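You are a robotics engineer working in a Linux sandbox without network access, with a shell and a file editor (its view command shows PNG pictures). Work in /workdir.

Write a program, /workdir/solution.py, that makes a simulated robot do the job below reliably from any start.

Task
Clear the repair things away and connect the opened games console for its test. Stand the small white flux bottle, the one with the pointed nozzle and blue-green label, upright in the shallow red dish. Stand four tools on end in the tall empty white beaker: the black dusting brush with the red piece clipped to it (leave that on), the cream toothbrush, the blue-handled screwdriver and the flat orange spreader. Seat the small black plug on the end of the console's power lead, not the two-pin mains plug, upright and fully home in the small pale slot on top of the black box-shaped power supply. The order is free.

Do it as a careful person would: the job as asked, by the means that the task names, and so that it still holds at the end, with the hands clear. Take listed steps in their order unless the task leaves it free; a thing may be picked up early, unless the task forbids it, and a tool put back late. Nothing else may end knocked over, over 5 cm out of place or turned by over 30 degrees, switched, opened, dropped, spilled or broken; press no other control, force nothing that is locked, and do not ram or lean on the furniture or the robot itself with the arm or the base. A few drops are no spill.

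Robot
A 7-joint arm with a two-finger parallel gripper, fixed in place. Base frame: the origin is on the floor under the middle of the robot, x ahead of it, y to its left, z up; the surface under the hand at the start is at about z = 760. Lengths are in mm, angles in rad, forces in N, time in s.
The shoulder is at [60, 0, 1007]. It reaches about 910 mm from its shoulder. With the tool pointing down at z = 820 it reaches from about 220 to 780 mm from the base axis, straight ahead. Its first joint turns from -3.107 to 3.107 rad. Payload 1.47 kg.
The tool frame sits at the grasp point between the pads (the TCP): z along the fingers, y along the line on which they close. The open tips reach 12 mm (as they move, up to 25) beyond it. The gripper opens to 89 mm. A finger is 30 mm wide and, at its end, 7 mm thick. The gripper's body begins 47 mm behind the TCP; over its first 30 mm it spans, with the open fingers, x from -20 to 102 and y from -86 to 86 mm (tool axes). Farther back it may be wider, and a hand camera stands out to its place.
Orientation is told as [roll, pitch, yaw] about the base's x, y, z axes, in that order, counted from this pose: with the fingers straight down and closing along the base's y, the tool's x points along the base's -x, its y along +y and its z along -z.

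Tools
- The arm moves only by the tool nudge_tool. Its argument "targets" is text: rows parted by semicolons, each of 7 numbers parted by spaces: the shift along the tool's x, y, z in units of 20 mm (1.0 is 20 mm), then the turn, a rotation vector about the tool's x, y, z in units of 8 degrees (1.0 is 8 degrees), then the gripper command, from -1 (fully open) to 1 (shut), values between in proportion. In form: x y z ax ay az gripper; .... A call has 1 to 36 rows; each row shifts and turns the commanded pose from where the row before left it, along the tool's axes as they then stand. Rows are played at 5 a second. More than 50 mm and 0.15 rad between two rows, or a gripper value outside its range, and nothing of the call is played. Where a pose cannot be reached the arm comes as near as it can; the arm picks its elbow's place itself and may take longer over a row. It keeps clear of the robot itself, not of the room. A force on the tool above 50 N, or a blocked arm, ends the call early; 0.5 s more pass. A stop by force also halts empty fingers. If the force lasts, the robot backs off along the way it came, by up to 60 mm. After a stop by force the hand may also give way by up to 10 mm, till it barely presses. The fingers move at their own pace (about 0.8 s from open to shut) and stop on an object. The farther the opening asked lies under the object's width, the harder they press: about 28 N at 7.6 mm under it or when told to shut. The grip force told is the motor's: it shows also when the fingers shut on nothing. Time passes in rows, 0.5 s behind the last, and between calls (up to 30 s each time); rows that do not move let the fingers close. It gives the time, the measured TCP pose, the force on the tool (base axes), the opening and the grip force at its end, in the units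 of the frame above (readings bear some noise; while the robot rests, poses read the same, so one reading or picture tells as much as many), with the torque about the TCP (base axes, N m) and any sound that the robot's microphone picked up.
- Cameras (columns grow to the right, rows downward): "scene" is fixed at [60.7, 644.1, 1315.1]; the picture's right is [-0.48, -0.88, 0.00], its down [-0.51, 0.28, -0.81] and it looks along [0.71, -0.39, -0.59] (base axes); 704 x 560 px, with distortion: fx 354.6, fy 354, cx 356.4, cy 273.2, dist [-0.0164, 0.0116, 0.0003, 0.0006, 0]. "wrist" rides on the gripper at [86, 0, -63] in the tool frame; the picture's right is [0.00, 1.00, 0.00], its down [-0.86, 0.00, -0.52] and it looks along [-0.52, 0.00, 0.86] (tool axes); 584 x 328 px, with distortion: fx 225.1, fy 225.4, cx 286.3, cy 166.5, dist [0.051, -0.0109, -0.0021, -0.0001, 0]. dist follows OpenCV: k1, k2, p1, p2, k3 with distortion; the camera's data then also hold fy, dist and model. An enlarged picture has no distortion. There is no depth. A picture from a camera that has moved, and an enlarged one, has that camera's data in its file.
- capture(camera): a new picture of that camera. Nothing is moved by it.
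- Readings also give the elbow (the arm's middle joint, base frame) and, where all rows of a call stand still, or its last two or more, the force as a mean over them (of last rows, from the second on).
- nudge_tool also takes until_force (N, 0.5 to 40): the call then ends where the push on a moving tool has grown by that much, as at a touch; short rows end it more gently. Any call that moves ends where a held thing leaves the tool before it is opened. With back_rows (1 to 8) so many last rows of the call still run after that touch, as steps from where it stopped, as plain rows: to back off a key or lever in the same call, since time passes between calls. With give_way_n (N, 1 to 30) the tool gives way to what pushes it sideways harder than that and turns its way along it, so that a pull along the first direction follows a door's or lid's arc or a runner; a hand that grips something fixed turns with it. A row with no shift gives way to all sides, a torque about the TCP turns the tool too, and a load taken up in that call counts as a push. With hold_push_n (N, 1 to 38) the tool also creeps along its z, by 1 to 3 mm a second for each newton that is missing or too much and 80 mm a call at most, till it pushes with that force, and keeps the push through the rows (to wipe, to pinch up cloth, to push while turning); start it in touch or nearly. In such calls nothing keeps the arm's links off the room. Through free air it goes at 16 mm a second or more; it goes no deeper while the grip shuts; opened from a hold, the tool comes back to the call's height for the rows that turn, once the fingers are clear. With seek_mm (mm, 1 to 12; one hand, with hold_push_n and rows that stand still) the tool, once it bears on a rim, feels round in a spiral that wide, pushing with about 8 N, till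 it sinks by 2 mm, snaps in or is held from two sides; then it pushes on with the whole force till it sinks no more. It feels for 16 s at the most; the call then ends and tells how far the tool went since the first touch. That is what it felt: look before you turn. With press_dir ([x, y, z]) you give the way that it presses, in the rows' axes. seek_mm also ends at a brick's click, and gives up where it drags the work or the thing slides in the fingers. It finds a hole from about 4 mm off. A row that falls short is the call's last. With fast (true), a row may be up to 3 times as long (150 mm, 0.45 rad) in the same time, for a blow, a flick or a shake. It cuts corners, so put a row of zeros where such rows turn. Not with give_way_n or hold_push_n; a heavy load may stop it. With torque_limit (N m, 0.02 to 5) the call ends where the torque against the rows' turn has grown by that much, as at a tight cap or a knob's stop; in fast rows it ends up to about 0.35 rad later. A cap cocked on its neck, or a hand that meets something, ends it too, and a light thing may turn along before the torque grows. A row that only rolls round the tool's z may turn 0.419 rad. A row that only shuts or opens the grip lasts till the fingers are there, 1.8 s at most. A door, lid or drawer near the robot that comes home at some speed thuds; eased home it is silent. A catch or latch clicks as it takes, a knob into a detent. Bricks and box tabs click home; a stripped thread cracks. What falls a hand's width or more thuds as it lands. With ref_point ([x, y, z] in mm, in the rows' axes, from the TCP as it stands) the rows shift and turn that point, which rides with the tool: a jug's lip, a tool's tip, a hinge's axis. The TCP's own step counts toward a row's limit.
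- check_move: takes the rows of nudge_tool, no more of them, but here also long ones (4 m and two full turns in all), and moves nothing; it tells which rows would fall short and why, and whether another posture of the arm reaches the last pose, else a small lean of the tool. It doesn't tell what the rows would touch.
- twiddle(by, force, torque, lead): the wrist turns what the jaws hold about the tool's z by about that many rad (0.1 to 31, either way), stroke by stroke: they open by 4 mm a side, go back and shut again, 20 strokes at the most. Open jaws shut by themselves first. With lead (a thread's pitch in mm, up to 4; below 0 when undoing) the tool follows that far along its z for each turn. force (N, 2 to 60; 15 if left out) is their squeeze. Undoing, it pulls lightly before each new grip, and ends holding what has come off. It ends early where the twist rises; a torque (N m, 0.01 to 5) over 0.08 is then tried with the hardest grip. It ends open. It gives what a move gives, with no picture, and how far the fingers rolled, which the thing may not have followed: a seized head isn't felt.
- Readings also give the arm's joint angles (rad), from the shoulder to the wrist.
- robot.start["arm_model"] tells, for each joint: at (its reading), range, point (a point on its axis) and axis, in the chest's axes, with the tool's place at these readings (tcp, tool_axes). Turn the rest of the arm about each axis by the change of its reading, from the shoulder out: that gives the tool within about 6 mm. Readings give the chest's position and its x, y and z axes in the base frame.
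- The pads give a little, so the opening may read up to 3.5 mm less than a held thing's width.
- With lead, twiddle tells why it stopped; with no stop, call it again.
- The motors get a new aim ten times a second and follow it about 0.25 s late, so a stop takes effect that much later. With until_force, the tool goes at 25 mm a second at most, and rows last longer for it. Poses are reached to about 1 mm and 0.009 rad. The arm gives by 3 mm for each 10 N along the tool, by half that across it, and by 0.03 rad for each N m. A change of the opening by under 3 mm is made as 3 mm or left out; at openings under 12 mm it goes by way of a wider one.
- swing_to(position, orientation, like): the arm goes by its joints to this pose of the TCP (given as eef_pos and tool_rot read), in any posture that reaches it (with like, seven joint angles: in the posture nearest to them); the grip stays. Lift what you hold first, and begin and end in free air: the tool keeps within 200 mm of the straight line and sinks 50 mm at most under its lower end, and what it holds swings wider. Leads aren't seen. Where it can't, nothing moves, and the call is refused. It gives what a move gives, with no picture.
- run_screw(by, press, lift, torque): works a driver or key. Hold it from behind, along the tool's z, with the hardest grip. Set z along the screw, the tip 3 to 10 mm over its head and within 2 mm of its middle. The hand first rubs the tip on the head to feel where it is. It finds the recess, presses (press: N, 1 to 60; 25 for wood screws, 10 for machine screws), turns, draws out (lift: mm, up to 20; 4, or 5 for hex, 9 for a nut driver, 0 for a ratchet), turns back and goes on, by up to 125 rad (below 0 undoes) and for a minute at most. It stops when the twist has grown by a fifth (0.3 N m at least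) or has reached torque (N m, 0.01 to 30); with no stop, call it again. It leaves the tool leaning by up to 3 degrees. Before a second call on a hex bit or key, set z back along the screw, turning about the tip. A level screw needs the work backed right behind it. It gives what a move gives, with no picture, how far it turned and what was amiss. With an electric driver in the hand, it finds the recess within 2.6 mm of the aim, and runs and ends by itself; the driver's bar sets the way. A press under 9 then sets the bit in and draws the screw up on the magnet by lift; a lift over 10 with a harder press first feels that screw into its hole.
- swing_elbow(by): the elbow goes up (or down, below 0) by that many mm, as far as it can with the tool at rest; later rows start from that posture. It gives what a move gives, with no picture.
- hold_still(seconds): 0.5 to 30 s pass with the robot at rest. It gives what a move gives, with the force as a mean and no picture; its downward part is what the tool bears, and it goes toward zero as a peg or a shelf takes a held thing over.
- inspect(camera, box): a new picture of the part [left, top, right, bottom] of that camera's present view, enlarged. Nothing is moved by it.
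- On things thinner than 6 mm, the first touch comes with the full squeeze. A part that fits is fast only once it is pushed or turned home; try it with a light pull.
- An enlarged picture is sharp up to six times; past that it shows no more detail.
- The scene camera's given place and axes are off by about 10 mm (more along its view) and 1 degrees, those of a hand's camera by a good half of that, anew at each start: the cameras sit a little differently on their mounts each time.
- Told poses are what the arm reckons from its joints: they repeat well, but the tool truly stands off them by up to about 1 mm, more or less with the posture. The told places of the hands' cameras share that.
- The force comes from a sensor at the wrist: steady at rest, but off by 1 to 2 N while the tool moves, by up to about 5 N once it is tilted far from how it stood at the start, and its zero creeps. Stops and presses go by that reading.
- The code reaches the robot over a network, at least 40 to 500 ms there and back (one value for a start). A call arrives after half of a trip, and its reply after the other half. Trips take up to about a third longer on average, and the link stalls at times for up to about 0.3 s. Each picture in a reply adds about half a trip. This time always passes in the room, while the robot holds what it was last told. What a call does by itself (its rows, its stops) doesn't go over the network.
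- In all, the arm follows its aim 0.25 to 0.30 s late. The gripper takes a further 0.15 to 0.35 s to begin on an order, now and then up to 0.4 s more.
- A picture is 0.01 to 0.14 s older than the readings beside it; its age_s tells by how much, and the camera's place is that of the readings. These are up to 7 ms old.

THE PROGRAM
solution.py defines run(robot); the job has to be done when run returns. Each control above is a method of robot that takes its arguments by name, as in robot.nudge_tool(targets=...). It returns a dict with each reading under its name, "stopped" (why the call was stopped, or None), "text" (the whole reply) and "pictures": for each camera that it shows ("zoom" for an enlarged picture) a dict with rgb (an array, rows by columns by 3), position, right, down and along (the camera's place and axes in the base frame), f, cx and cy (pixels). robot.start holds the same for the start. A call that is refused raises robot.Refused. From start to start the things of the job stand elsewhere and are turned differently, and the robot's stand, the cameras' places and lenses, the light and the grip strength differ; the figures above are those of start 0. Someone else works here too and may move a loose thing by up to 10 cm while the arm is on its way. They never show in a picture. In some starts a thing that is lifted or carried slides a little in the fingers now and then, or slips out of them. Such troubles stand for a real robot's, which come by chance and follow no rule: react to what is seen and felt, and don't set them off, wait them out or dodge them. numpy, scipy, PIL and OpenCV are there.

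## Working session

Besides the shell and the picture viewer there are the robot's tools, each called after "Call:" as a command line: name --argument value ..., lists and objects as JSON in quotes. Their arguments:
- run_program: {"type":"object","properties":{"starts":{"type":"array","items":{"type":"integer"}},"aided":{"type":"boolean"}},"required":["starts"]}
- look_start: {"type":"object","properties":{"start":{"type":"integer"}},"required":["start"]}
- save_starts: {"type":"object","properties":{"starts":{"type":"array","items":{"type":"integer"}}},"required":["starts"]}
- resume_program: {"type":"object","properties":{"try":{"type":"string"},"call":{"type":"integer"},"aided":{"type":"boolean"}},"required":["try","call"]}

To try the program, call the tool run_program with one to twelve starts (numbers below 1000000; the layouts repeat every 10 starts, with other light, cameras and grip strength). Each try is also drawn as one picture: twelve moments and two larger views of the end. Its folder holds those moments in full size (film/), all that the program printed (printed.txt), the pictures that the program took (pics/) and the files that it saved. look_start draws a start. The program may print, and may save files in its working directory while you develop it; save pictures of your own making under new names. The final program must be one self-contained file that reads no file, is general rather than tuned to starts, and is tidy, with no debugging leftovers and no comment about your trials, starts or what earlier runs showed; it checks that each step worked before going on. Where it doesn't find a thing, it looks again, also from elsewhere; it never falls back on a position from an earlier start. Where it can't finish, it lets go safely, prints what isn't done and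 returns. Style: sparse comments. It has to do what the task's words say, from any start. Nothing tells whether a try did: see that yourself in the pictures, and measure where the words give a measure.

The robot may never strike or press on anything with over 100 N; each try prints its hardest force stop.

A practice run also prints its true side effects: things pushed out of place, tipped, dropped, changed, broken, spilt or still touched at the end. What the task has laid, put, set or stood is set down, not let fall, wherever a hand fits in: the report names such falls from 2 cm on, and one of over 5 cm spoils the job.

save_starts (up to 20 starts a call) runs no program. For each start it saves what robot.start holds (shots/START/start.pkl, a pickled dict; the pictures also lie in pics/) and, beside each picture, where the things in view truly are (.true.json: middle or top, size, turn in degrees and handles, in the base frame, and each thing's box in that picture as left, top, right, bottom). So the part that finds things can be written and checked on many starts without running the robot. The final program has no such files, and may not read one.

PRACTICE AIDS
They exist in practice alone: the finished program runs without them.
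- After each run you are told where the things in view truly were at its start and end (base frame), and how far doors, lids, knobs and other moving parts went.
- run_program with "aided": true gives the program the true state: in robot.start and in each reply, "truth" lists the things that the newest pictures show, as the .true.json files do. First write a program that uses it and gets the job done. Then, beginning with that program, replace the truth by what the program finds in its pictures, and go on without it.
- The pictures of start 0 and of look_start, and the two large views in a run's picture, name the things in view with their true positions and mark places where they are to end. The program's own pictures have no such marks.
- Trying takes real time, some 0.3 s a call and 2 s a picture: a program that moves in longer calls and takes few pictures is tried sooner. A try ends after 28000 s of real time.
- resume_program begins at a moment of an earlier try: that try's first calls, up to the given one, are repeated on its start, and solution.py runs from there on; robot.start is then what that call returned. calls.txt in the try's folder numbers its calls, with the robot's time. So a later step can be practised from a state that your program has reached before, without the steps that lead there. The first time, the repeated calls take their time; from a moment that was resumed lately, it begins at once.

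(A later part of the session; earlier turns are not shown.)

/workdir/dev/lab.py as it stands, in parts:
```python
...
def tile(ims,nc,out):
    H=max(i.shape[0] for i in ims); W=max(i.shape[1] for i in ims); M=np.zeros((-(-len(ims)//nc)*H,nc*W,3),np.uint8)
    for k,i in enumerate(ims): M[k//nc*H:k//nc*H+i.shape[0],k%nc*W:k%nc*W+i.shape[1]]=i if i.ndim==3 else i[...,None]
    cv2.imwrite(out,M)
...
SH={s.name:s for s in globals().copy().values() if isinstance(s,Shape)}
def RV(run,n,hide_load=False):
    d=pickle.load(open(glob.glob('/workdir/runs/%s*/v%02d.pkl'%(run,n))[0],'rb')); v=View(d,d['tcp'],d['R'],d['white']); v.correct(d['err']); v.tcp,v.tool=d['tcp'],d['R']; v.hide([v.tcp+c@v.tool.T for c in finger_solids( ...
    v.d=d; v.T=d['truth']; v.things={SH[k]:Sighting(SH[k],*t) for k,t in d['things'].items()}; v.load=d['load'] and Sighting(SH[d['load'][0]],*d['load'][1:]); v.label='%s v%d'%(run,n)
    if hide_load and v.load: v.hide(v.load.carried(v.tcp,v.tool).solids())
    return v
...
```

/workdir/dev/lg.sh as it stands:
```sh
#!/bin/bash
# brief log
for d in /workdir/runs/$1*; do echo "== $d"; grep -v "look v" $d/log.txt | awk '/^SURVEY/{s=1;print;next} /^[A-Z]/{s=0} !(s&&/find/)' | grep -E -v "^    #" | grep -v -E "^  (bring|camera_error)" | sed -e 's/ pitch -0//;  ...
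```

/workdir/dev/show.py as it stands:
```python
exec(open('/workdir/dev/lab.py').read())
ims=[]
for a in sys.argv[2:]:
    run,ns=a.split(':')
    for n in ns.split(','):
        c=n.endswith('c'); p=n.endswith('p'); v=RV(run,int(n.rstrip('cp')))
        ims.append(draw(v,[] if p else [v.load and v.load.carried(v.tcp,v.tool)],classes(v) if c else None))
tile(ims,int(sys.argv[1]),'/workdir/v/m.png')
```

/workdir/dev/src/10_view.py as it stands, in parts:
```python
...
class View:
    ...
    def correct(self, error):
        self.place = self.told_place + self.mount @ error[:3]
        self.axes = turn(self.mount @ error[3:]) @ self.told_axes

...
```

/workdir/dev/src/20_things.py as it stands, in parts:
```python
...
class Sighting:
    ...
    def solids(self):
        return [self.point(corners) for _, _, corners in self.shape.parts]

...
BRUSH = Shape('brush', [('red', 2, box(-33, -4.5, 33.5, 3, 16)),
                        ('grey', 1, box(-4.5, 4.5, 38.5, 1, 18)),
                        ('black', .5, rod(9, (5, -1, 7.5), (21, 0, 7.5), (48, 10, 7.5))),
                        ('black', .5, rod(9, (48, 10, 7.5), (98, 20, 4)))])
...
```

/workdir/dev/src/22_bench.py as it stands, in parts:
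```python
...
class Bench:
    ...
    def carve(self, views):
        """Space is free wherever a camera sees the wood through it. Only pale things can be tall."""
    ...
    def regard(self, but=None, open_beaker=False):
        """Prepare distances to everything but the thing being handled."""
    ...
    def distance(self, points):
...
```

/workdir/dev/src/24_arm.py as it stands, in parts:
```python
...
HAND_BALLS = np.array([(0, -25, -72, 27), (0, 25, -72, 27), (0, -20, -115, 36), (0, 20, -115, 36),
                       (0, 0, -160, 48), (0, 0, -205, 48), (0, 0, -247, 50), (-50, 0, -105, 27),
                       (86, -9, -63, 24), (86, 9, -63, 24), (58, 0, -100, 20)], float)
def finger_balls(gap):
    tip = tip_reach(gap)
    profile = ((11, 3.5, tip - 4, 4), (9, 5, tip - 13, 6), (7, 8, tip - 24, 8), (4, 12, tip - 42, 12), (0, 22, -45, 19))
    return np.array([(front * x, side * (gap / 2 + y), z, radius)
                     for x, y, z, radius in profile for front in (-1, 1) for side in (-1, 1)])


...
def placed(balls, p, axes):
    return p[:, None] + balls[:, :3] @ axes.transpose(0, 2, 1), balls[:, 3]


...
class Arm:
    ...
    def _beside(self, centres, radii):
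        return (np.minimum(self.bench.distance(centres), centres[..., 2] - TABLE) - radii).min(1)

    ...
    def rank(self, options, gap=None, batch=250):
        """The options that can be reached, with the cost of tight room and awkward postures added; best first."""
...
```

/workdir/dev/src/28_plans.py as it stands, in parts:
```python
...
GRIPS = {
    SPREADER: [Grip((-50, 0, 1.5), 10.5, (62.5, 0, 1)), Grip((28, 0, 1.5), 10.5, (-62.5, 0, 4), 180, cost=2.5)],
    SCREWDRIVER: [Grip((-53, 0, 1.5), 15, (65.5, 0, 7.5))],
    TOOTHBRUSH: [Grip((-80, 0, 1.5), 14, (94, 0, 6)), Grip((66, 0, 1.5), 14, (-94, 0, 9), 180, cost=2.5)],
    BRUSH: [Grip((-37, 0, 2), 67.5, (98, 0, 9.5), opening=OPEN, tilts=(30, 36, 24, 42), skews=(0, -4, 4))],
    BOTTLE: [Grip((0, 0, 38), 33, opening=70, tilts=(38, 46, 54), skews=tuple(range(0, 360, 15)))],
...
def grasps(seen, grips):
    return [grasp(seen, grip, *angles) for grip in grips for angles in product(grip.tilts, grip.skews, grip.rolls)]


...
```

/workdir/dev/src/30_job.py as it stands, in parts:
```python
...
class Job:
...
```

View /workdir/v/m.png

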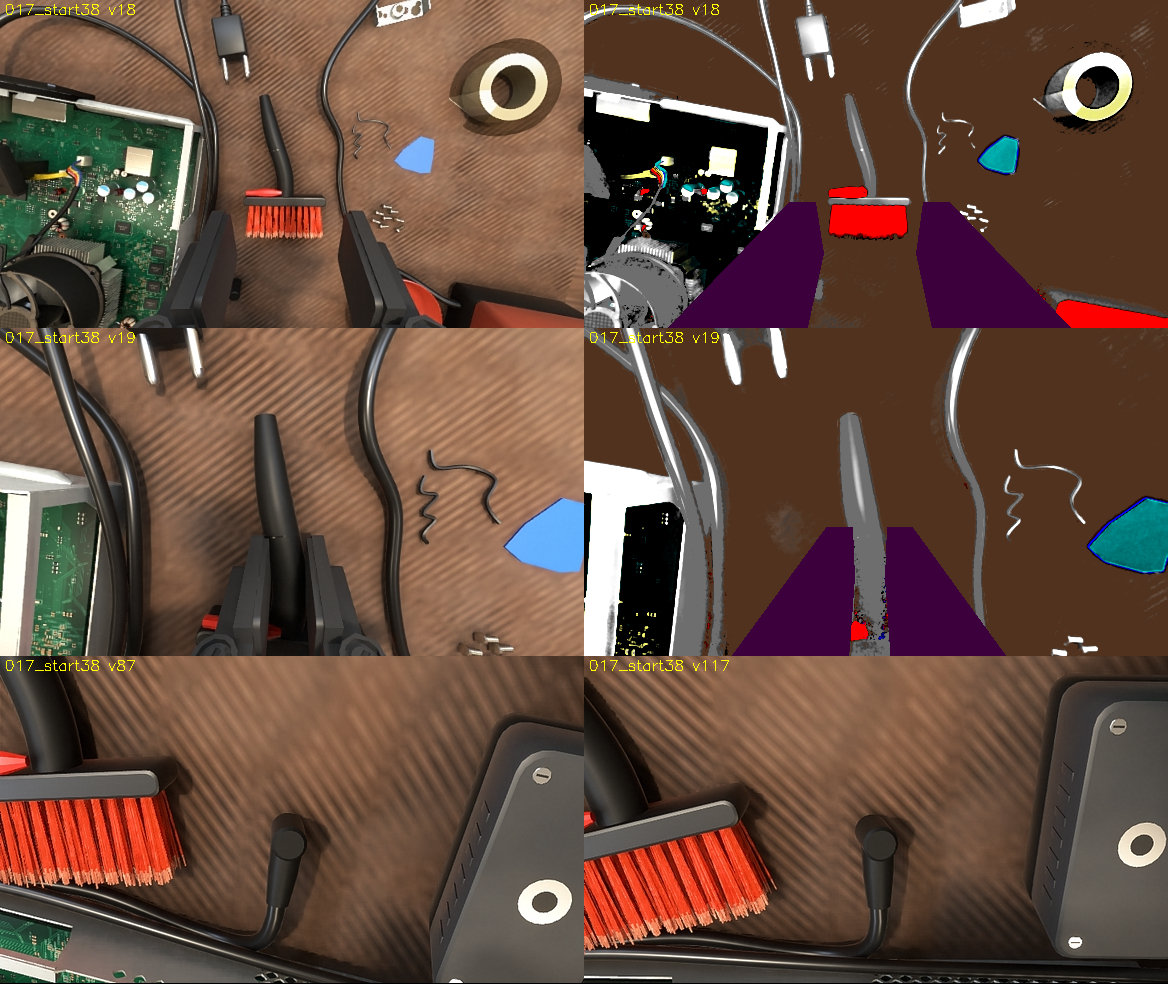

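```bash
cd /workdir; dev/lg.sh 017_start32 165 | sed 's/ q\[.*//'
```

```text
== /workdir/runs/017_start32
SURVEY (#0)
STAND_TOOL spreader (#22)
 brush_side() -> 7.853981633974483 
PICK spreader (#22)
 chose opt [297.1 401.7 789.8] z[ 0.15 -0.69 -0.71] cost 0.5 grip(-50, 0, 1.5) (45, 10, 0)
 find(spreader [v8]) -> spreader@[300.5 346.3 760. ] yaw -87 sc 0.79 TRUE [301, 346, 764] yaw -87.0 tilt 0 z [760, 769]
 find(spreader [v9]) -> spreader@[312.4 335.2 760. ] yaw -76 sc 0.48 TRUE [310, 348, 765] yaw -76.0 tilt 1 z [760, 770]
 close_on(opt [296.2 403.1 789.8] z[ 0.16 -0.69 -0.71] cost 0.2 grip(-50, 0, 1.5) (45, 10, 0) qNone) -> True 
BRING beaker (#34)
 chose opt [ 456.8 -18.1 1046.9] z[-0. -0.42 -0.91] cost 1.5
 HAND v10 spreader true-est (thing axes) [-1.1 0.4 0.8] tilt true 20 est 20
 load spreader@[456.6 -60.3 998.9] yaw -89 pitch 20 sc 0.58 moved [-0. 0. 0.] turned 0.0 TRUE [457, -61, 1004] yaw -89.0 tilt 20 z [979, 1029]
 find(beaker [v10]) -> beaker@[359.7 -91. 760. ] yaw 0 sc 0.66 TRUE [358, -92, 825] yaw -53.0 tilt 0 z [760, 890]
 rim_centre(v10 [359.7 -91. 890. ]) -> [358.7 -91. 890. ] 
 chose opt [357.2 -94.2 892.7] z[ 0.35 0.53 -0.77] cost 0.3 goal [12.2 17.8 73.1] drop 7 side 90 c0.2
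 HAND v11 spreader true-est (thing axes) [-0.3 0.4 1.2] tilt true 84 est 85
 rim_centre(v11 [358.7 -91. 890. ]) -> [358.7 -89.5 890. ] 
 insert(opt [357.2 -94.2 892.7] z[ 0.35 0.53 -0.77] cost 0.3 goal [12.2 17.8 73.1] drop 7 side 90 c0.2
 find(beaker [v12]) -> beaker@[359. -90.4 760. ] yaw 0 sc 0.69 TRUE [358, -92, 825] yaw -53.0 tilt 0 z [760, 890]
 rim_centre(v12 [359. -90.4 890. ]) -> [358.7 -90.7 890. ] 
 check_beaker() -> [spreader] 
 IN paste spreader r 26 dir 58 yaw -123.0 tilt 78 z [764, 888]
STAND_TOOL screwdriver (#51)
PICK screwdriver (#51)
 chose opt [383.8 592.7 793.8] z[-0.22 0.1 -0.97] cost 0.9 grip(-25, 0, 1.5) (10, 0, 10)
 find(screwdriver [v13]) -> screwdriver@[374.9 605.1 760. ] yaw 110 sc 0.91 TRUE [373, 607, 767] yaw 110.0 tilt 0 z [760, 775]
 find(screwdriver [v14]) -> screwdriver@[376.6 604.5 760. ] yaw 111 sc 0.53 TRUE [374, 607, 768] yaw 110.0 tilt 1 z [760, 775]
 close_on(opt [384.3 593. 793.8] z[-0.22 0.1 -0.97] cost 0.7 grip(-25, 0, 1.5) (10, 0, 10) qNone) -> True 
PUT_DOWN (#62)
 chose opt [434. 410.5 793.8] z[-0.01 0.24 -0.97] cost 1.5 goal [441.4 423.6 760. ] drop 0.0 side 0 c0.8
PICK screwdriver (#73)
 chose opt [401.2 378.9 789.8] z[ 0.47 0.53 -0.71] cost 0.1 grip(-53, 0, 1.5) (45, 0, 0)
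 find(screwdriver [v15]) -> screwdriver@[442.1 423.3 760. ] yaw 47 sc 0.88 TRUE [443, 425, 767] yaw 47.0 tilt 0 z [760, 775]
 find(screwdriver [v16]) -> screwdriver@[443. 423.4 760. ] yaw 49 sc 0.68 TRUE [443, 425, 767] yaw 49.0 tilt 0 z [760, 775]
 close_on(opt [401.4 379. 789.8] z[ 0.48 0.52 -0.71] cost 0.0 grip(-53, 0, 1.5) (45, 0, 0) qNone) -> True 
BRING beaker (#84)
 chose opt [ 376.1 31.2 1046.9] z[ 0.3 -0.3 -0.91] cost 1.6
 HAND v17 screwdriver true-est (thing axes) [ 2.9 1.1 -0.3] tilt true 20 est 20
 load screwdriver@[410.1 -0.6 998.2] yaw -43 pitch 20 sc 0.70 moved [0. 0.8 0. ] turned 0.0 TRUE [414, -4, 1004] yaw -43.0 tilt 20 z [974, 1033]
 find(beaker [v17]) -> beaker@[359. -91.7 760. ] yaw 0 sc 0.70 TRUE [358, -92, 825] yaw -53.0 tilt 0 z [760, 890]
 rim_centre(v17 [359. -91.7 890. ]) -> [359. -91.2 890. ] 
 chose opt [357.3 -87.3 891. ] z[-0.38 0.51 -0.77] cost 0.1 goal [-15.6 22.8 68.5] drop 0 side 90 c0.0
 HAND v18 screwdriver true-est (thing axes) [ 2.6 -0. -0.3] tilt true 85 est 85
 rim_centre(v18 [359. -91.2 890. ]) -> [356.6 -90.6 890. ] 
 insert(opt [357.3 -87.3 891. ] z[-0.38 0.51 -0.77] cost 0.1 goal [-15.6 22.8 68.5] drop 0 side 90 c0.0
 find(beaker [v19]) -> beaker@[357.5 -90.1 760. ] yaw 0 sc 0.70 TRUE [358, -92, 825] yaw -53.0 tilt 0 z [760, 890]
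 rim_centre(v19 [357.5 -90.1 890. ]) -> [358. -90.6 890. ] 
 check_beaker() -> [screwdriver, spreader] 
 IN paste spreader r 26 dir 61 yaw -119.0 tilt 78 z [764, 888]
 IN torx screwdriver r 27 dir 126 yaw -66.0 tilt 82 z [763, 895]
STAND_TOOL brush (#103)
PICK brush (#103)
 pick TROUBLE there is no clear way for the hand
 stand_tool TROUBLE there is no clear way for the hand
FREE_HAND (#104)
SURVEY (#104)
STAND_TOOL brush (#125)
PICK brush (#125)
 chose opt [800.9 178.4 786.4] z[ 0.58 0.07 -0.81] cost 3.2 grip(-37, 0, 2) (36, -4, 0)
 find(brush [v27]) -> brush@[836.3 184.1 760. ] yaw 10 sc 0.59 TRUE [868, 191, 769] yaw -81.0 tilt 0 z [760, 779]
 find(brush [v28]) -> brush@[837.4 182.9 760. ] yaw 10 sc 0.55 TRUE [870, 189, 770] yaw -80.0 tilt 0 z [760, 779]
 close_on(opt [800.8 177.5 786.4] z[ 0.58 0.07 -0.81] cost 0.4 grip(-37, 0, 2) (36, -4, 0) qNone) -> True 
BRING beaker (#137)
 chose opt [ 407.4 21. 1046.9] z[ 0.21 -0.37 -0.91] cost 1.5
 HAND v29 brush true-est (thing axes) [ 2. 0.8 -0.3] tilt true 11 est 11
 load brush@[ 423.1 -5.2 1013.5] yaw -55 pitch 11 sc 0.65 moved [-0. -0.5 0. ] turned 0.5 TRUE [444, -34, 1016] yaw -146.0 tilt 11 z [994, 1039]
 find(beaker [v29]) -> beaker@[358.8 -91.8 760. ] yaw 0 sc 0.68 TRUE [358, -92, 825] yaw -53.0 tilt 0 z [760, 890]
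 rim_centre(v29 [358.8 -91.8 890. ]) -> [358.3 -90.8 890. ] 
 chose opt [ 351.3 -103.5 917.2] z[ 0.37 0.65 -0.66] cost 2.6 goal [ 4.9 7. 119.3] drop 19 side 420 c2.0
 HAND v30 brush true-est (thing axes) [ 1.9 1.3 -0.3] tilt true 85 est 85
 rim_centre(v30 [358.3 -90.8 890. ]) -> [358.3 -89.8 890. ] 
 insert(opt [ 351.3 -103.5 917.2] z[ 0.37 0.65 -0.66] cost 2.6 goal [ 4.9 7. 119.3] drop 19 side 420 c2.0
BRING beaker (#148)
 chose opt [ 480.6 -76.1 1046.9] z[-0.21 -0.37 -0.91] cost 1.5
 HAND v31 brush true-est (thing axes) [-0. 0.8 -8.1] tilt true 19 est 11
 load brush@[ 467. -103. 1023.8] yaw -117 pitch 11 sc 0.57 moved [-0. 0.9 0. ] turned 1.0 TRUE [453, -132, 1019] yaw 153.0 tilt 19 z [987, 1050]
 find(beaker [v31]) -> beaker@[360. -91.3 760. ] yaw 0 sc 0.61 TRUE [358, -92, 825] yaw -53.0 tilt 0 z [760, 890]
 rim_centre(v31 [360. -91.3 890. ]) -> [359.7 -91. 890. ] 
 chose opt [ 356.6 -105.1 917.4] z[ 0.16 0.73 -0.66] cost 2.3 goal [ 2.2 8.3 119.6] drop 19 side 435 c1.4
 insert(opt [ 356.6 -105.1 917.4] z[ 0.16 0.73 -0.66] cost 2.3 goal [ 2.2 8.3 119.6] drop 19 side 435 c1.4
BRING beaker (#158)
 chose opt [ 474. -45.1 1046.9] z[-0.11 -0.41 -0.91] cost 1.5
 HAND v32 brush true-est (thing axes) [-0.8 1.1 -9.6] tilt true 20 est 11
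 load brush@[ 467.6 -74.4 1023.1] yaw -101 pitch 11 sc 0.55 moved [-0. 0.3 0. ] turned 0.5 TRUE [462, -105, 1017] yaw 168.0 tilt 20 z [984, 1050]
 find(beaker [v32]) -> beaker@[359.7 -91. 760. ] yaw 0 sc 0.64 TRUE [358, -92, 825] yaw -53.0 tilt 0 z [760, 890]
 rim_centre(v32 [359.7 -91. 890. ]) -> [359.7 -90.5 890. ] 
 chose opt [ 360.4 -104.9 917.4] z[-0.04 0.75 -0.66] cost 2.7 goal [ 0. 8.5 119.6] drop 19 side 450 c1.7
 insert(opt [ 360.4 -104.9 917.4] z[-0.04 0.75 -0.66] cost 2.7 goal [ 0. 8.5 119.6] drop 19 side 450 c1.7
BRING beaker (#168)
 chose opt [ 435.8 6.4 1046.9] z[ 0.11 -0.41 -0.91] cost 1.5
 HAND v33 brush true-est (thing axes) [ 0.4 -0.1 -10.3] tilt true 20 est 11
 load brush@[ 445. -22.4 1015. ] yaw -71 pitch 11 sc 0.57 moved [-0. 0.4 0. ] turned 0.4 TRUE [455, -53, 1008] yaw -163.0 tilt 20 z [975, 1042]
 find(beaker [v33]) -> beaker@[359.5 -91. 760. ] yaw 0 sc 0.69 TRUE [358, -92, 825] yaw -53.0 tilt 0 z [760, 890]
 rim_centre(v33 [359.5 -91. 890. ]) -> [359. -91. 890.] 
 chose opt [356.4 -76.6 917.1] z[ 0.19 -0.72 -0.66] cost 2.9 goal [ 1.5 -8.4 119.3] drop 19 side 285 c2.1
 HAND v34 brush true-est (thing axes) [ 0.4 -1. -9.9] tilt true 94 est 85
 rim_centre(v34 [359. -91. 890.]) -> [360. -93. 890.] 
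 insert(opt [356.4 -76.6 917.1] z[ 0.19 -0.72 -0.66] cost 2.9 goal [ 1.5 -8.4 119.3] drop 19 side 285 c2.1
 stand_tool TROUBLE the brush does not go down into the beaker
FREE_HAND (#183)
PUT_DOWN (#183)
 chose opt [466. 20.5 786.5] z[ 0.46 -0.37 -0.81] cost 1.8 goal [495. 0. 760.] drop 0.0 side 0 c1.6
SURVEY (#195)
STAND_TOOL brush (#217)
PICK brush (#217)
 chose opt [468.7 19. 786.1] z[ 0.39 -0.31 -0.87] cost 0.1 grip(-37, 0, 2) (30, 0, 0)
 find(brush [v42]) -> brush@[493.2 -3.6 760. ] yaw -37 sc 0.60 TRUE [521, -23, 772] yaw -128.0 tilt 3 z [759, 785]
 find(brush [v43]) -> brush@[490.5 -5. 760. ] yaw -37 sc 0.53 TRUE [520, -24, 772] yaw -127.0 tilt 3 z [760, 785]
 close_on(opt [466.3 16.6 786.1] z[ 0.4 -0.3 -0.87] cost 0.0 grip(-37, 0, 2) (30, 0, 0) qNone) -> True 
BRING beaker (#229)
 chose opt [ 376.5 30. 1046.9] z[ 0.3 -0.3 -0.91] cost 1.5
 HAND v44 brush true-est (thing axes) [2.1 1.2 1.5] tilt true 3 est 5
 load brush@[ 396.7 6.8 1018.1] yaw -44 pitch 5 sc 0.51 moved [-0. -0.4 0. ] turned 0.4 TRUE [423, -17, 1026] yaw -135.0 tilt 3 z [1013, 1039]
 find(beaker [v44]) -> beaker@[358.2 -91.8 760. ] yaw 0 sc 0.72 TRUE [358, -92, 825] yaw -52.0 tilt 0 z [760, 890]
 rim_centre(v44 [358.2 -91.8 890. ]) -> [358.2 -90.8 890. ] 
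 chose opt [ 356.6 -105.1 915.3] z[ 0.21 0.79 -0.58] cost 2.2 goal [ 2.2 8.3 119.6] drop 19 side 435 c1.4
 HAND v45 brush true-est (thing axes) [2. 1.3 1.8] tilt true 82 est 84
 rim_centre(v45 [358.2 -90.8 890. ]) -> [357.2 -89.8 890. ] 
 insert(opt [ 356.6 -105.1 915.3] z[ 0.21 0.79 -0.58] cost 2.2 goal [ 2.2 8.3 119.6] drop 19 side 435 c1.4
 find(beaker [v46]) -> beaker@[356.7 -93.1 760. ] yaw 0 sc 0.67 TRUE [357, -93, 825] yaw -54.0 tilt 0 z [760, 890]
 rim_centre(v46 [356.7 -93.1 890. ]) -> [356.4 -92.1 890. ] 
 check_beaker() -> [screwdriver, brush, spreader] 
 IN paste spreader r 8 dir -173 yaw 81.0 tilt 124 z [760, 868]
 IN torx screwdriver r 14 dir 115 yaw -162.0 tilt 113 z [758, 881]
 IN dusting brush r 4 dir -56 yaw 167.0 tilt 82 z [754, 898]
SEAT_PLUG plug (#245)
 ring_centre(v47 [669.2 205. 808. ]) -> [669.4 205. 808. ] 
 find(plug [v47]) -> plug@[664.9 149.7 760. ] yaw 173 sc 0.49 TRUE [738, 227, 771] yaw -89.0 tilt 11 z [759, 783]
PICK plug (#248)
 pick TROUBLE there is no clear way for the hand
 seat_plug TROUBLE there is no clear way for the hand
FREE_HAND (#249)
SURVEY (#250)
SEAT_PLUG plug (#272)
 ring_centre(v55 [671.8 204.4 808. ]) -> [669.4 204.5 808. ] 
 find(plug [v55]) -> plug@[737.1 219. 760. ] yaw 89 sc 0.55 TRUE [738, 227, 771] yaw -89.0 tilt 11 z [759, 783]
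PICK plug (#275)
 chose opt [737.8 226.9 790.9] z[ 0.09 0.01 -1. ] cost 1.5 grip(23, 0, 6) (0, 10, 5)
 find(plug [v56]) -> plug@[736.1 224.8 760. ] yaw 89 sc 0.49 TRUE [738, 227, 771] yaw -89.0 tilt 11 z [759, 783]
 close_on(opt [736.6 232.7 790.9] z[ 0.09 0.01 -1. ] cost 0.4 grip(23, 0, 6) (0, 10, 5) qNone) -> True 
 HAND v57 plug true-est (thing axes) [-6.6 -0. -0.7] tilt true 6 est 0
 ring_centre(v57 [669.4 204.5 808. ]) -> [668.7 206.8 808. ] 
 barrel_centre(v57 [671. 212.5 820.2]) -> [669.7 207. 820.2] 
 push_plug([670. 219.5 835.7]) -> True 
 barrel_centre(v58 [669.4 204.5 827. ]) -> [667.7 206.5 827. ] 
 ring_centre(v58 [669.4 204.5 808. ]) -> None 
 check_socket() -> True 
STAND_BOTTLE flux bottle (#297)
PICK flux bottle (#297)
 chose opt [370.7 486.7 826.6] z[ 0.62 0. -0.79] cost 0.1 grip(0, 0, 38) (38, 0, 0)
 find(flux bottle [v59]) -> flux bottle@[373. 486.5 760. ] yaw 0 sc 0.96 TRUE [373, 487, 803] yaw -122.0 tilt 0 z [760, 846]
 close_on(opt [369.7 486.5 826.6] z[ 0.62 0. -0.79] cost 0.0 grip(0, 0, 38) (38, 0, 0) qNone) -> True 
BRING dish (#308)
 HAND v60 flux bottle true-est (thing axes) [-0.2 -0.5 -0.4] tilt true 3 est 3
 load flux bottle@[739. 199.9 854.5] yaw -45 pitch 3 sc 0.00 moved [0. 0. 0.] turned 0.0 TRUE [740, 198, 897] yaw -168.0 tilt 3 z [853, 941]
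 find(dish [v60]) -> dish@[739. 61.8 760. ] yaw 0 sc 0.92 TRUE [740, 60, 770] yaw -90.0 tilt 0 z [760, 779]
 chose opt [736.7 65.8 830.2] z[ 0.31 -0.53 -0.79] cost 0.0 goal [0. 0. 4.] drop 0.0 side 0 c0.0
 check_dish() -> True 
STAND_TOOL toothbrush (#323)
PICK toothbrush (#323)
 chose opt [409.7 242.5 789.8] z[ 0.01 -0.71 -0.71] cost 0.1 grip(-80, 0, 1.5) (45, 0, 0)
 find(toothbrush [v62]) -> toothbrush@[410. 155.3 760. ] yaw -90 sc 0.88 TRUE [410, 155, 767] yaw -90.0 tilt 0 z [760, 775]
 find(toothbrush [v63]) -> toothbrush@[408.9 153. 760. ] yaw -90 sc 0.61 TRUE [410, 156, 768] yaw -90.0 tilt 1 z [760, 775]
 close_on(opt [409.3 242.4 789.8] z[ 0.01 -0.71 -0.71] cost 0.0 grip(-80, 0, 1.5) (45, 0, 0) qNone) -> True 
BRING beaker (#333)
 chose opt [ 455. -18.2 1046.9] z[-0. -0.42 -0.91] cost 1.5
 HAND v64 toothbrush true-est (thing axes) [-0.6 1. -0.2] tilt true 20 est 20
 load toothbrush@[453.9 -90.3 988.7] yaw -90 pitch 20 sc 0.63 moved [-0. 0.9 0. ] turned 0.4 TRUE [454, -92, 995] yaw -90.0 tilt 20 z [956, 1034]
 find(beaker [v64]) -> beaker@[357.9 -92.4 760. ] yaw 0 sc 0.67 TRUE [357, -93, 825] yaw -54.0 tilt 0 z [760, 890]
 rim_centre(v64 [357.9 -92.4 890. ]) -> [358.2 -91.7 890. ] 
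 chose opt [ 334.8 -139.6 943.2] z[ 0.05 0.75 -0.66] cost 0.1 goal [-17.6 -11.6 98. ] drop 0 side 0 c0.0
 HAND v65 toothbrush true-est (thing axes) [-0. 0.1 0.7] tilt true 94 est 94
 rim_centre(v65 [358.2 -91.7 890. ]) -> [357.7 -94.7 890. ] 
 insert(opt [ 334.8 -139.6 943.2] z[ 0.05 0.75 -0.66] cost 0.1 goal [-17.6 -11.6 98. ] drop 0 side 0 c0.0
 find(beaker [v66]) -> beaker@[360.6 -96. 760. ] yaw 0 sc 0.65 TRUE [360, -97, 825] yaw -48.0 tilt 0 z [760, 890]
 rim_centre(v66 [360.6 -96. 890. ]) -> [359.8 -95.4 890. ] 
 check_beaker() -> [screwdriver, brush, toothbrush] 
 IN paste spreader r 4 dir -153 yaw 93.0 tilt 126 z [760, 867]
 IN torx screwdriver r 14 dir 120 yaw -156.0 tilt 113 z [758, 881]
 IN dusting brush r 6 dir -18 yaw 174.0 tilt 81 z [756, 898]
 IN toothbrush r 35 dir -115 yaw 84.0 tilt 103 z [762, 950]
```

```bash
cd /workdir; grep -n -E "^    #(14[2-9]|15[4-8]|16[4-8]|17[4-9]|18[0-3]|23[4-9]|24[0-5]) " runs/017_start32/log.txt | cut -d: -f2- | cut -c1-150; python3 dev/show.py 2 017_start32:19p,29,30,34,45,46p,47p,66p
```

```text
    #142 t205 swing [ 349.5  -87.4 1055. ] F[-0.4  0.  -0.6] gap 68.1
    #144 t209 nudge!3.5 [351.  -96.2 981.1] F[-0.4 -0.3 -0.4] gap 68.1
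    #146 t212 nudge!3.5 [ 350.3 -101.2  939.7] F[-0.4 -0.2 -0.4] gap 68.1 STOP stopped in row 11: the force on the tool changed by as much 
    #147 t212 nudge [ 350.5 -101.1  940.8] F[-0.6 -0.1 -0.8] gap 68.1
    #148 t215 nudge [ 349.   -86.1 1056. ] F[-0.7  0.  -0.6] gap 68.1
    #149 t217 swing [ 414.9  -81.4 1056.6] F[-0.5  0.  -0.7] gap 68.1
    #154 t223 swing [ 360.   -93.1 1106.1] F[-0.4 -0.4 -0.5] gap 68.1
    #155 t224 swing [ 359.7  -92.8 1055.8] F[-0.9 -0.5 -0.6] gap 68.1
    #157 t226 nudge!3.5 [ 359.1  -95.7 1023.5] F[-0.8 -0.3  1.5] gap 68.1 STOP stopped in row 9: the force on the tool changed by as much a
    #158 t227 nudge [ 360.2  -92.2 1055.4] F[-0.2  0.  -0.8] gap 68.1
    #164 t234 swing [ 360.5  -91.7 1106.1] F[-0.1 -0.3 -0.5] gap 67.5
    #165 t235 swing [ 360.   -91.7 1055.4] F[-0.4  0.  -0.7] gap 67.5
    #167 t238 nudge!3.5 [ 360.8  -95.4 1014.6] F[-0.5 -0.4  0. ] gap 67.5 STOP stopped in row 10: the force on the tool changed by as much 
    #168 t240 nudge [ 360.4  -92.6 1055.7] F[-0.4 -0.1 -0.9] gap 67.5
    #174 t246 swing [ 435.6    4.5 1105.8] F[-0.2  0.  -0.7] gap 67.5
    #175 t248 swing [ 402.4  -41.3 1105.4] F[-0.1  0.2 -1.3] gap 67.5
    #176 t251 swing [ 369.2  -87.2 1105.1] F[-0.1  0.2 -0.8] gap 67.5
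    #177 t252 swing [ 369.2  -87.3 1055.1] F[-0.3  0.4 -0.8] gap 67.5
    #179 t255 nudge!3.5 [363.  -81.5 981.6] F[-0.3  0.  -0.7] gap 67.5
    #181 t258 nudge!3.5 [360.  -79.  933.5] F[-0.4  0.1 -0.3] gap 67.5 STOP stopped in row 11: the force on the tool changed by as much 
    #182 t259 nudge [359.7 -78.8 934.3] F[-0.2  0.1 -1. ] gap 67.5
    #183 t262 nudge [ 369.1  -87.2 1056.5] F[-0.1  0.2 -1.3] gap 67.5
    #235 t341 nudge!3.5 [ 357.  -100.2  980. ] F[-0.4  0.  -1.1] gap 67.2
    #237 t344 nudge!3.5 [ 357.1 -102.6  929.8] F[-0.2  0.  -0.6] gap 67.2
    #238 t346 nudge!2.5 [ 355.8 -103.6  915. ] F[ 0.   0.3 -0.6] gap 67.2
    #239 t347 nudge [ 354.6 -103.6  915.1] F[-0.3  0.1 -0.4] gap 81.3
    #240 t349 nudge [ 346.  -139.   951.1] F[-0.1  0.  -0.7] gap 81.3
    #241 t350 nudge [ 345.5 -139.1  991.8] F[-0.3  0.2 -0.5] gap 81.3
    #242 t352 nudge [ 345.5 -139.   991.6] F[-0.2  0.1 -0.6] gap 88.8
    #243 t353 swing [ 345.6  -90.9 1014. ] F[ 0.   0.1 -0.7] gap 88.8
    #244 t354 swing [ 345.3  -43.7 1036.7] F[-0.2  0.2 -0.7] gap 88.8
```

View /workdir/v/m.png

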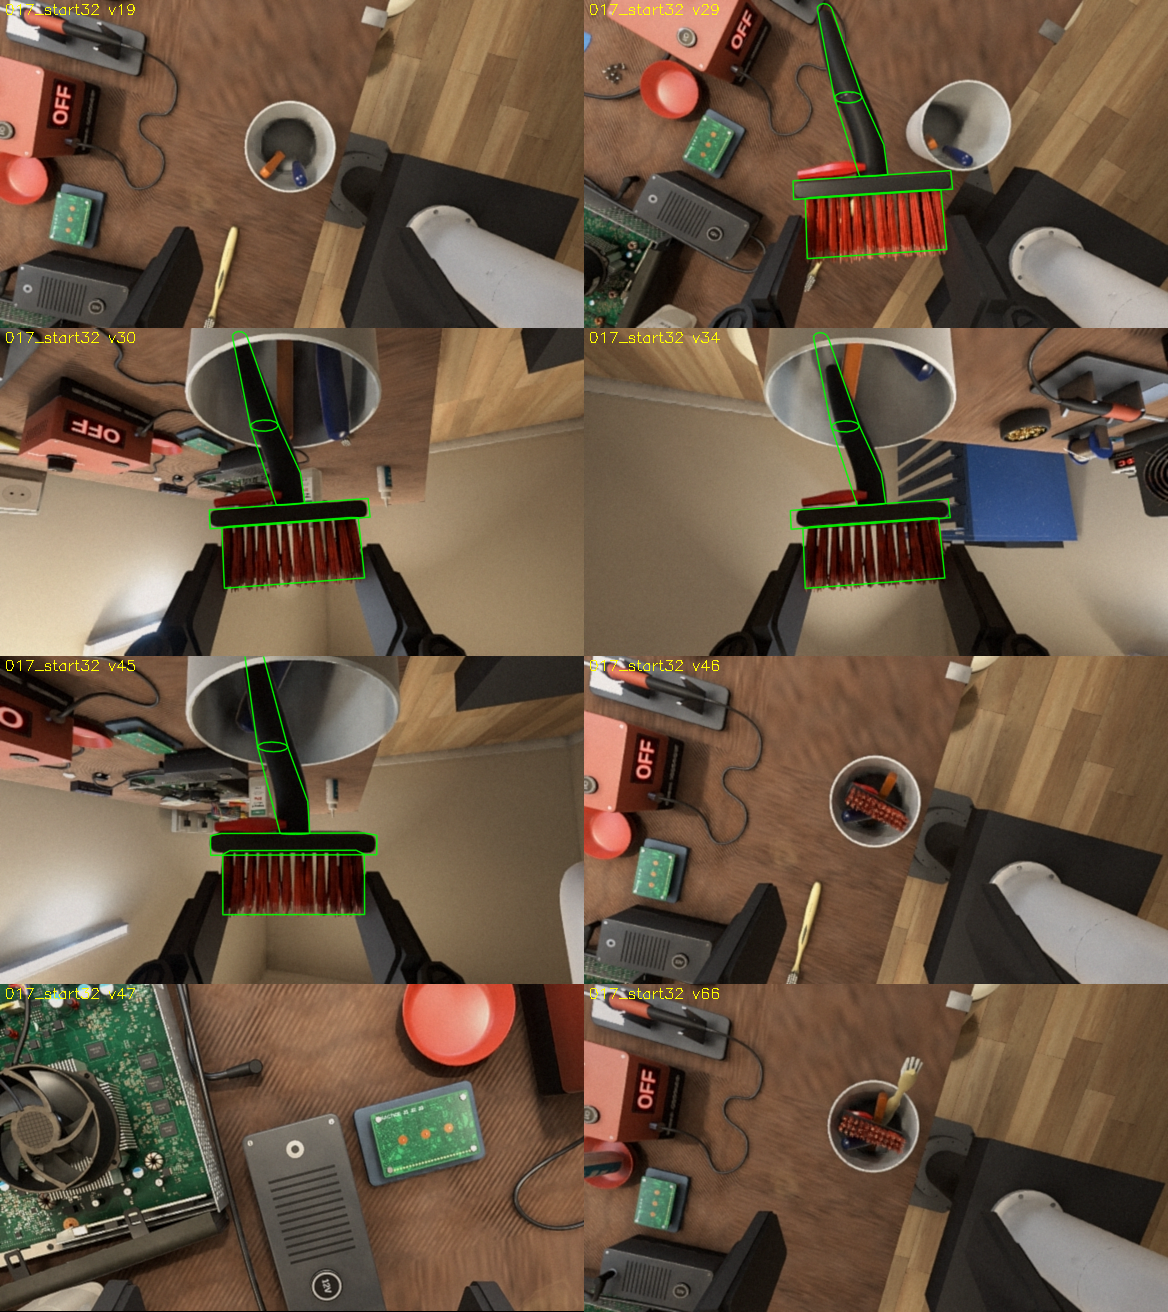

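```bash
cd /workdir; cat > dev/p3.py <<'EOF'
exec(open('/workdir/dev/lab.py').read())
class FakeRobot:
    def __init__(s,run): s.start=pickle.load(open(glob.glob('/workdir/runs/%s*/start.pkl'%run)[0],'rb'))
def job_from(run,first=1):
    J=Job(FakeRobot(run)); V=[RV(run,n) for n in range(first,first+7)]
    e=RV(run,first+7).d
    for v in V: v.correct(e['err'])
    J.things.update({SH[k]:Sighting(SH[k],*t) for k,t in e['things'].items()}); J.bench.carve(V); J.V=V
    return J
def hmap(J,c,r=170,sc=3):
    b=J.bench; i=((np.array(c[:2])-r-b.CORNER[:2])/b.CELL).astype(int); n=int(2*r/b.CELL)
    h=b.heights[i[0]:i[0]+n,i[1]:i[1]+n]
    im=cv2.applyColorMap(np.clip(h*2.5,0,255).astype(np.uint8),cv2.COLORMAP_JET); im[h==0]=0
    im=cv2.resize(im,None,fx=b.CELL*sc/2,fy=b.CELL*sc/2,interpolation=cv2.INTER_NEAREST)
    o=b.CORNER[:2]+(i-.5)*b.CELL
    px=lambda p:np.round((np.asarray(p)[...,:2]-o)[...,::-1]*sc/2).astype(np.int32)
    for s in J.things.values():
        for k in s.solids(): cv2.polylines(im,[cv2.convexHull(px(k))],True,(255,255,255))
    return im,px
if __name__=='__main__':
    ims=[]
    for run,first in (('017_start32',1),('017_start32',20),('017_start35',1),('017_start38',1)):
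        J=job_from(run,first); s=J.things[BRUSH]; J.bench.regard(but=BRUSH)
        O=grasps(s,GRIPS[BRUSH]); R=J.arm.rank(O,89)
        print(run,[('%.1f'%o.cost,o.note[2:]) for o in R[:4]])
        o=O[0]; c,r=placed(finger_balls(89),o.p[None],o.axes[None]); print(' fine',(J.bench.distance(c)-r).min(), c[0,(J.bench.distance(c)-r).argmin()]-s.place, 'hand',J.arm._beside(*placed(HAND_BALLS,o.p[None],o.axes[None])))
        im,px=hmap(J,s.place)
        for k,rr in zip(c[0],r): cv2.circle(im,tuple(map(int,px(k))),int(rr*1.5),(255,0,255))
        ims.append(im[::-1,::-1])
    tile(ims,2,'/workdir/v/m.png')
EOF
python3 dev/p3.py
```

```text
017_start32 []
 fine 17.285473936542665 [-29.83 -54.24  13.62] hand [-21.92]
017_start32 [('3.4', (36, -4, 0)), ('4.4', (30, -4, 0)), ('4.5', (36, 0, 0)), ('4.8', (42, 4, 0))]
 fine -0.4800632795598583 [-16.92 -53.42  31.41] hand [22.78]
017_start35 [('0.2', (30, 0, 0)), ('0.3', (30, 4, 0)), ('0.3', (30, -4, 0)), ('0.6', (24, 0, 0))]
 fine 10.982432547484873 [-64.98  57.87  65.11] hand [23.91]
017_start38 [('4.7', (42, 4, 0)), ('6.4', (36, 4, 0)), ('7.4', (42, 4, 0)), ('8.2', (30, 4, 0))]
 fine -4.743042347251958 [-66.98  55.54  65.11] hand [24.74]
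```

View /workdir/v/m.png

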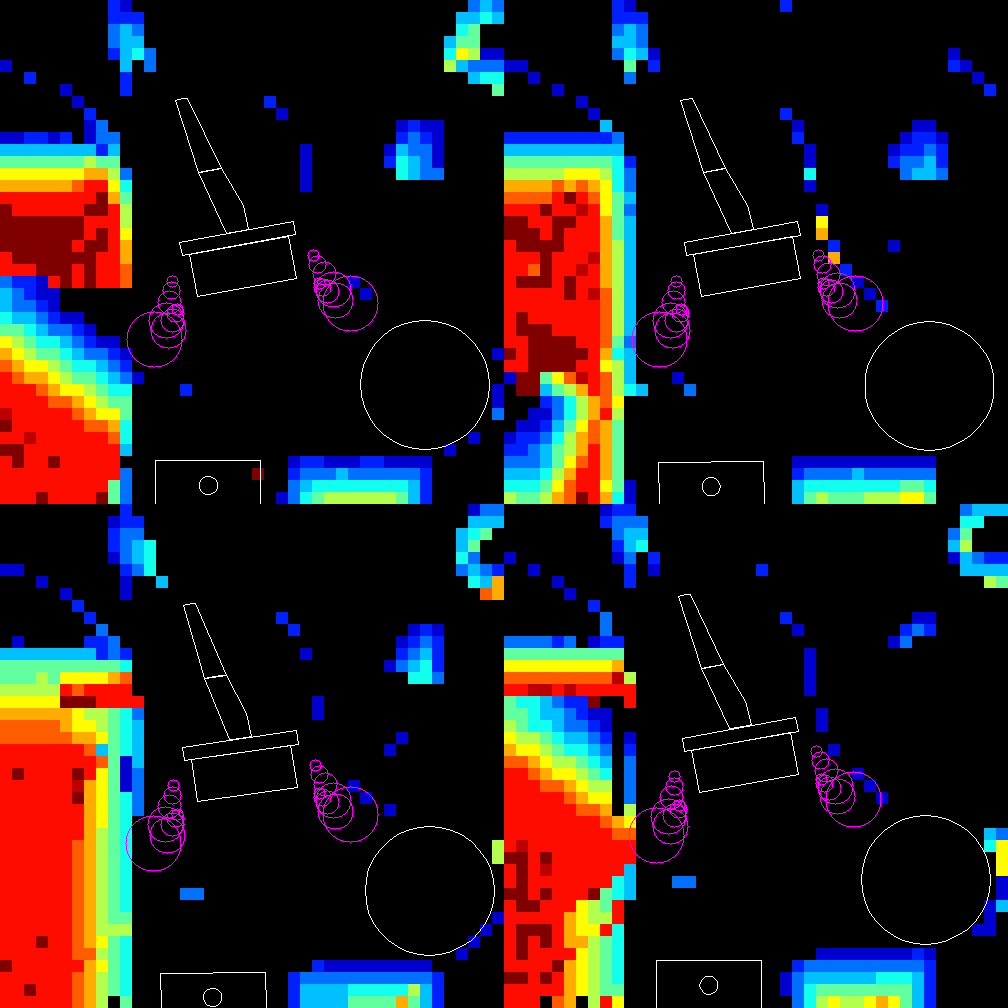

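```bash
cd /workdir; python3 - <<'EOF'
exec(open('/workdir/dev/lab.py').read())
T=RV('017_start38',78).T
for k,t in T.items(): print(k,t.get('centre'),t.get('size'),t.get('yaw'),t.get('foot_top_z'))
EOF
```

```text
flux bottle [394.0, 472.0, 803.0] [35.0, 35.0, 86.0] -59.0 [760.0, 846.0]
dusting brush [775.0, 235.0, 770.0] [77.0, 132.0, 19.0] -166.0 [760.0, 779.0]
water beaker [298.0, -4.0, 825.0] [96.0, 94.0, 130.0] -170.0 [760.0, 890.0]
toothbrush [286.0, 418.0, 767.0] [189.0, 16.0, 15.0] 110.0 [760.0, 775.0]
torx screwdriver [308.0, -30.0, 829.0] [131.0, 17.0, 15.0] 94.0 [763.0, 895.0]
paste spreader [279.0, 12.0, 826.0] [125.0, 15.0, 9.0] -34.0 [764.0, 888.0]
console lead plug [688.0, 276.0, 771.0] [27.0, 11.0, 19.0] -88.0 [759.0, 783.0]
console power supply [560.0, 255.0, 784.0] [156.0, 70.0, 48.0] 180.0 [760.0, 808.0]
12 V key [520.0, 258.0, 810.0] None None None
alcohol bottle cap [524.0, 472.0, 924.0] [32.0, 32.0, 16.0] -89.0 [916.0, 932.0]
flux bottle nozzle cap [394.0, 472.0, 857.0] [27.0, 27.0, 39.0] -59.0 [838.0, 877.0]
isopropyl alcohol bottle [524.0, 472.0, 844.0] [62.0, 62.0, 169.0] -89.0 [760.0, 929.0]
console front cover [580.0, 451.0, 785.0] [257.0, 60.0, 50.0] -90.0 [760.0, 810.0]
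cooling fan rotor [675.0, 413.0, 813.0] None None None
resistor bundle [607.0, 643.0, 765.0] [64.0, 26.0, 7.0] -88.0 [762.0, 769.0]
resistor box lid [669.0, 635.0, 791.0] None None None
yellow jumper wire [718.0, 577.0, 835.0] None None None
power brick cord [698.0, 313.0, 780.0] None None None
practice board [605.0, 155.0, 770.0] [96.0, 64.0, 20.0] -90.0 [760.0, 780.0]
soldering station power key [640.0, 28.0, 846.0] None None None
screw dish [690.0, 110.0, 770.0] [84.0, 82.0, 19.0] -90.0 [760.0, 779.0]
keycap puller [788.0, 263.0, 780.0] [33.0, 8.0, 10.0] -166.0 [775.0, 784.0]
temperature dial [682.0, -24.0, 853.0] None None None
soldering station [670.0, 0.0, 802.0] [110.0, 125.0, 84.0] -90.0 [760.0, 844.0]
soldering iron [657.0, -115.0, 800.0] [190.0, 21.0, 21.0] 0.0 [788.0, 811.0]
soldering iron stand [650.0, -115.0, 783.0] [64.0, 190.0, 46.0] -90.0 [760.0, 806.0]
soldering iron lead [530.0, -6.0, 769.0] None None None
brass wool [620.0, -210.0, 782.0] None None None
brass wool tip cleaner [620.0, -210.0, 774.0] [68.0, 66.0, 29.0] -90.0 [760.0, 789.0]
resistor kit box [669.0, 636.0, 772.0] [108.0, 164.0, 24.0] -90.0 [760.0, 784.0]
near box latch [624.0, 691.0, 778.0] None None None
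console power lead [834.0, 369.0, 770.0] None None None
opening pick [850.0, 118.0, 760.0] [37.0, 35.0, 1.0] -89.0 [760.0, 761.0]
power brick plug [918.0, 308.0, 768.0] [26.0, 17.0, 63.0] 108.0 [760.0, 777.0]
soldering station cord [948.0, 109.0, 772.0] None None None
twist tie [871.0, 151.0, 761.0] [40.0, 29.0, 3.0] -53.0 [760.0, 763.0]
case screw [791.0, 128.0, 763.0] [10.0, 5.0, 6.0] -85.0 [760.0, 766.0]
opened games console [724.0, 446.0, 794.0] [256.0, 269.0, 68.0] -90.0 [760.0, 828.0]
red jumper wire [722.0, 566.0, 829.0] None None None
extractor rotor [899.0, -151.0, 852.0] None None None
solder reel [750.0, -215.0, 792.0] [80.0, 90.0, 64.0] -90.0 [760.0, 824.0]
```

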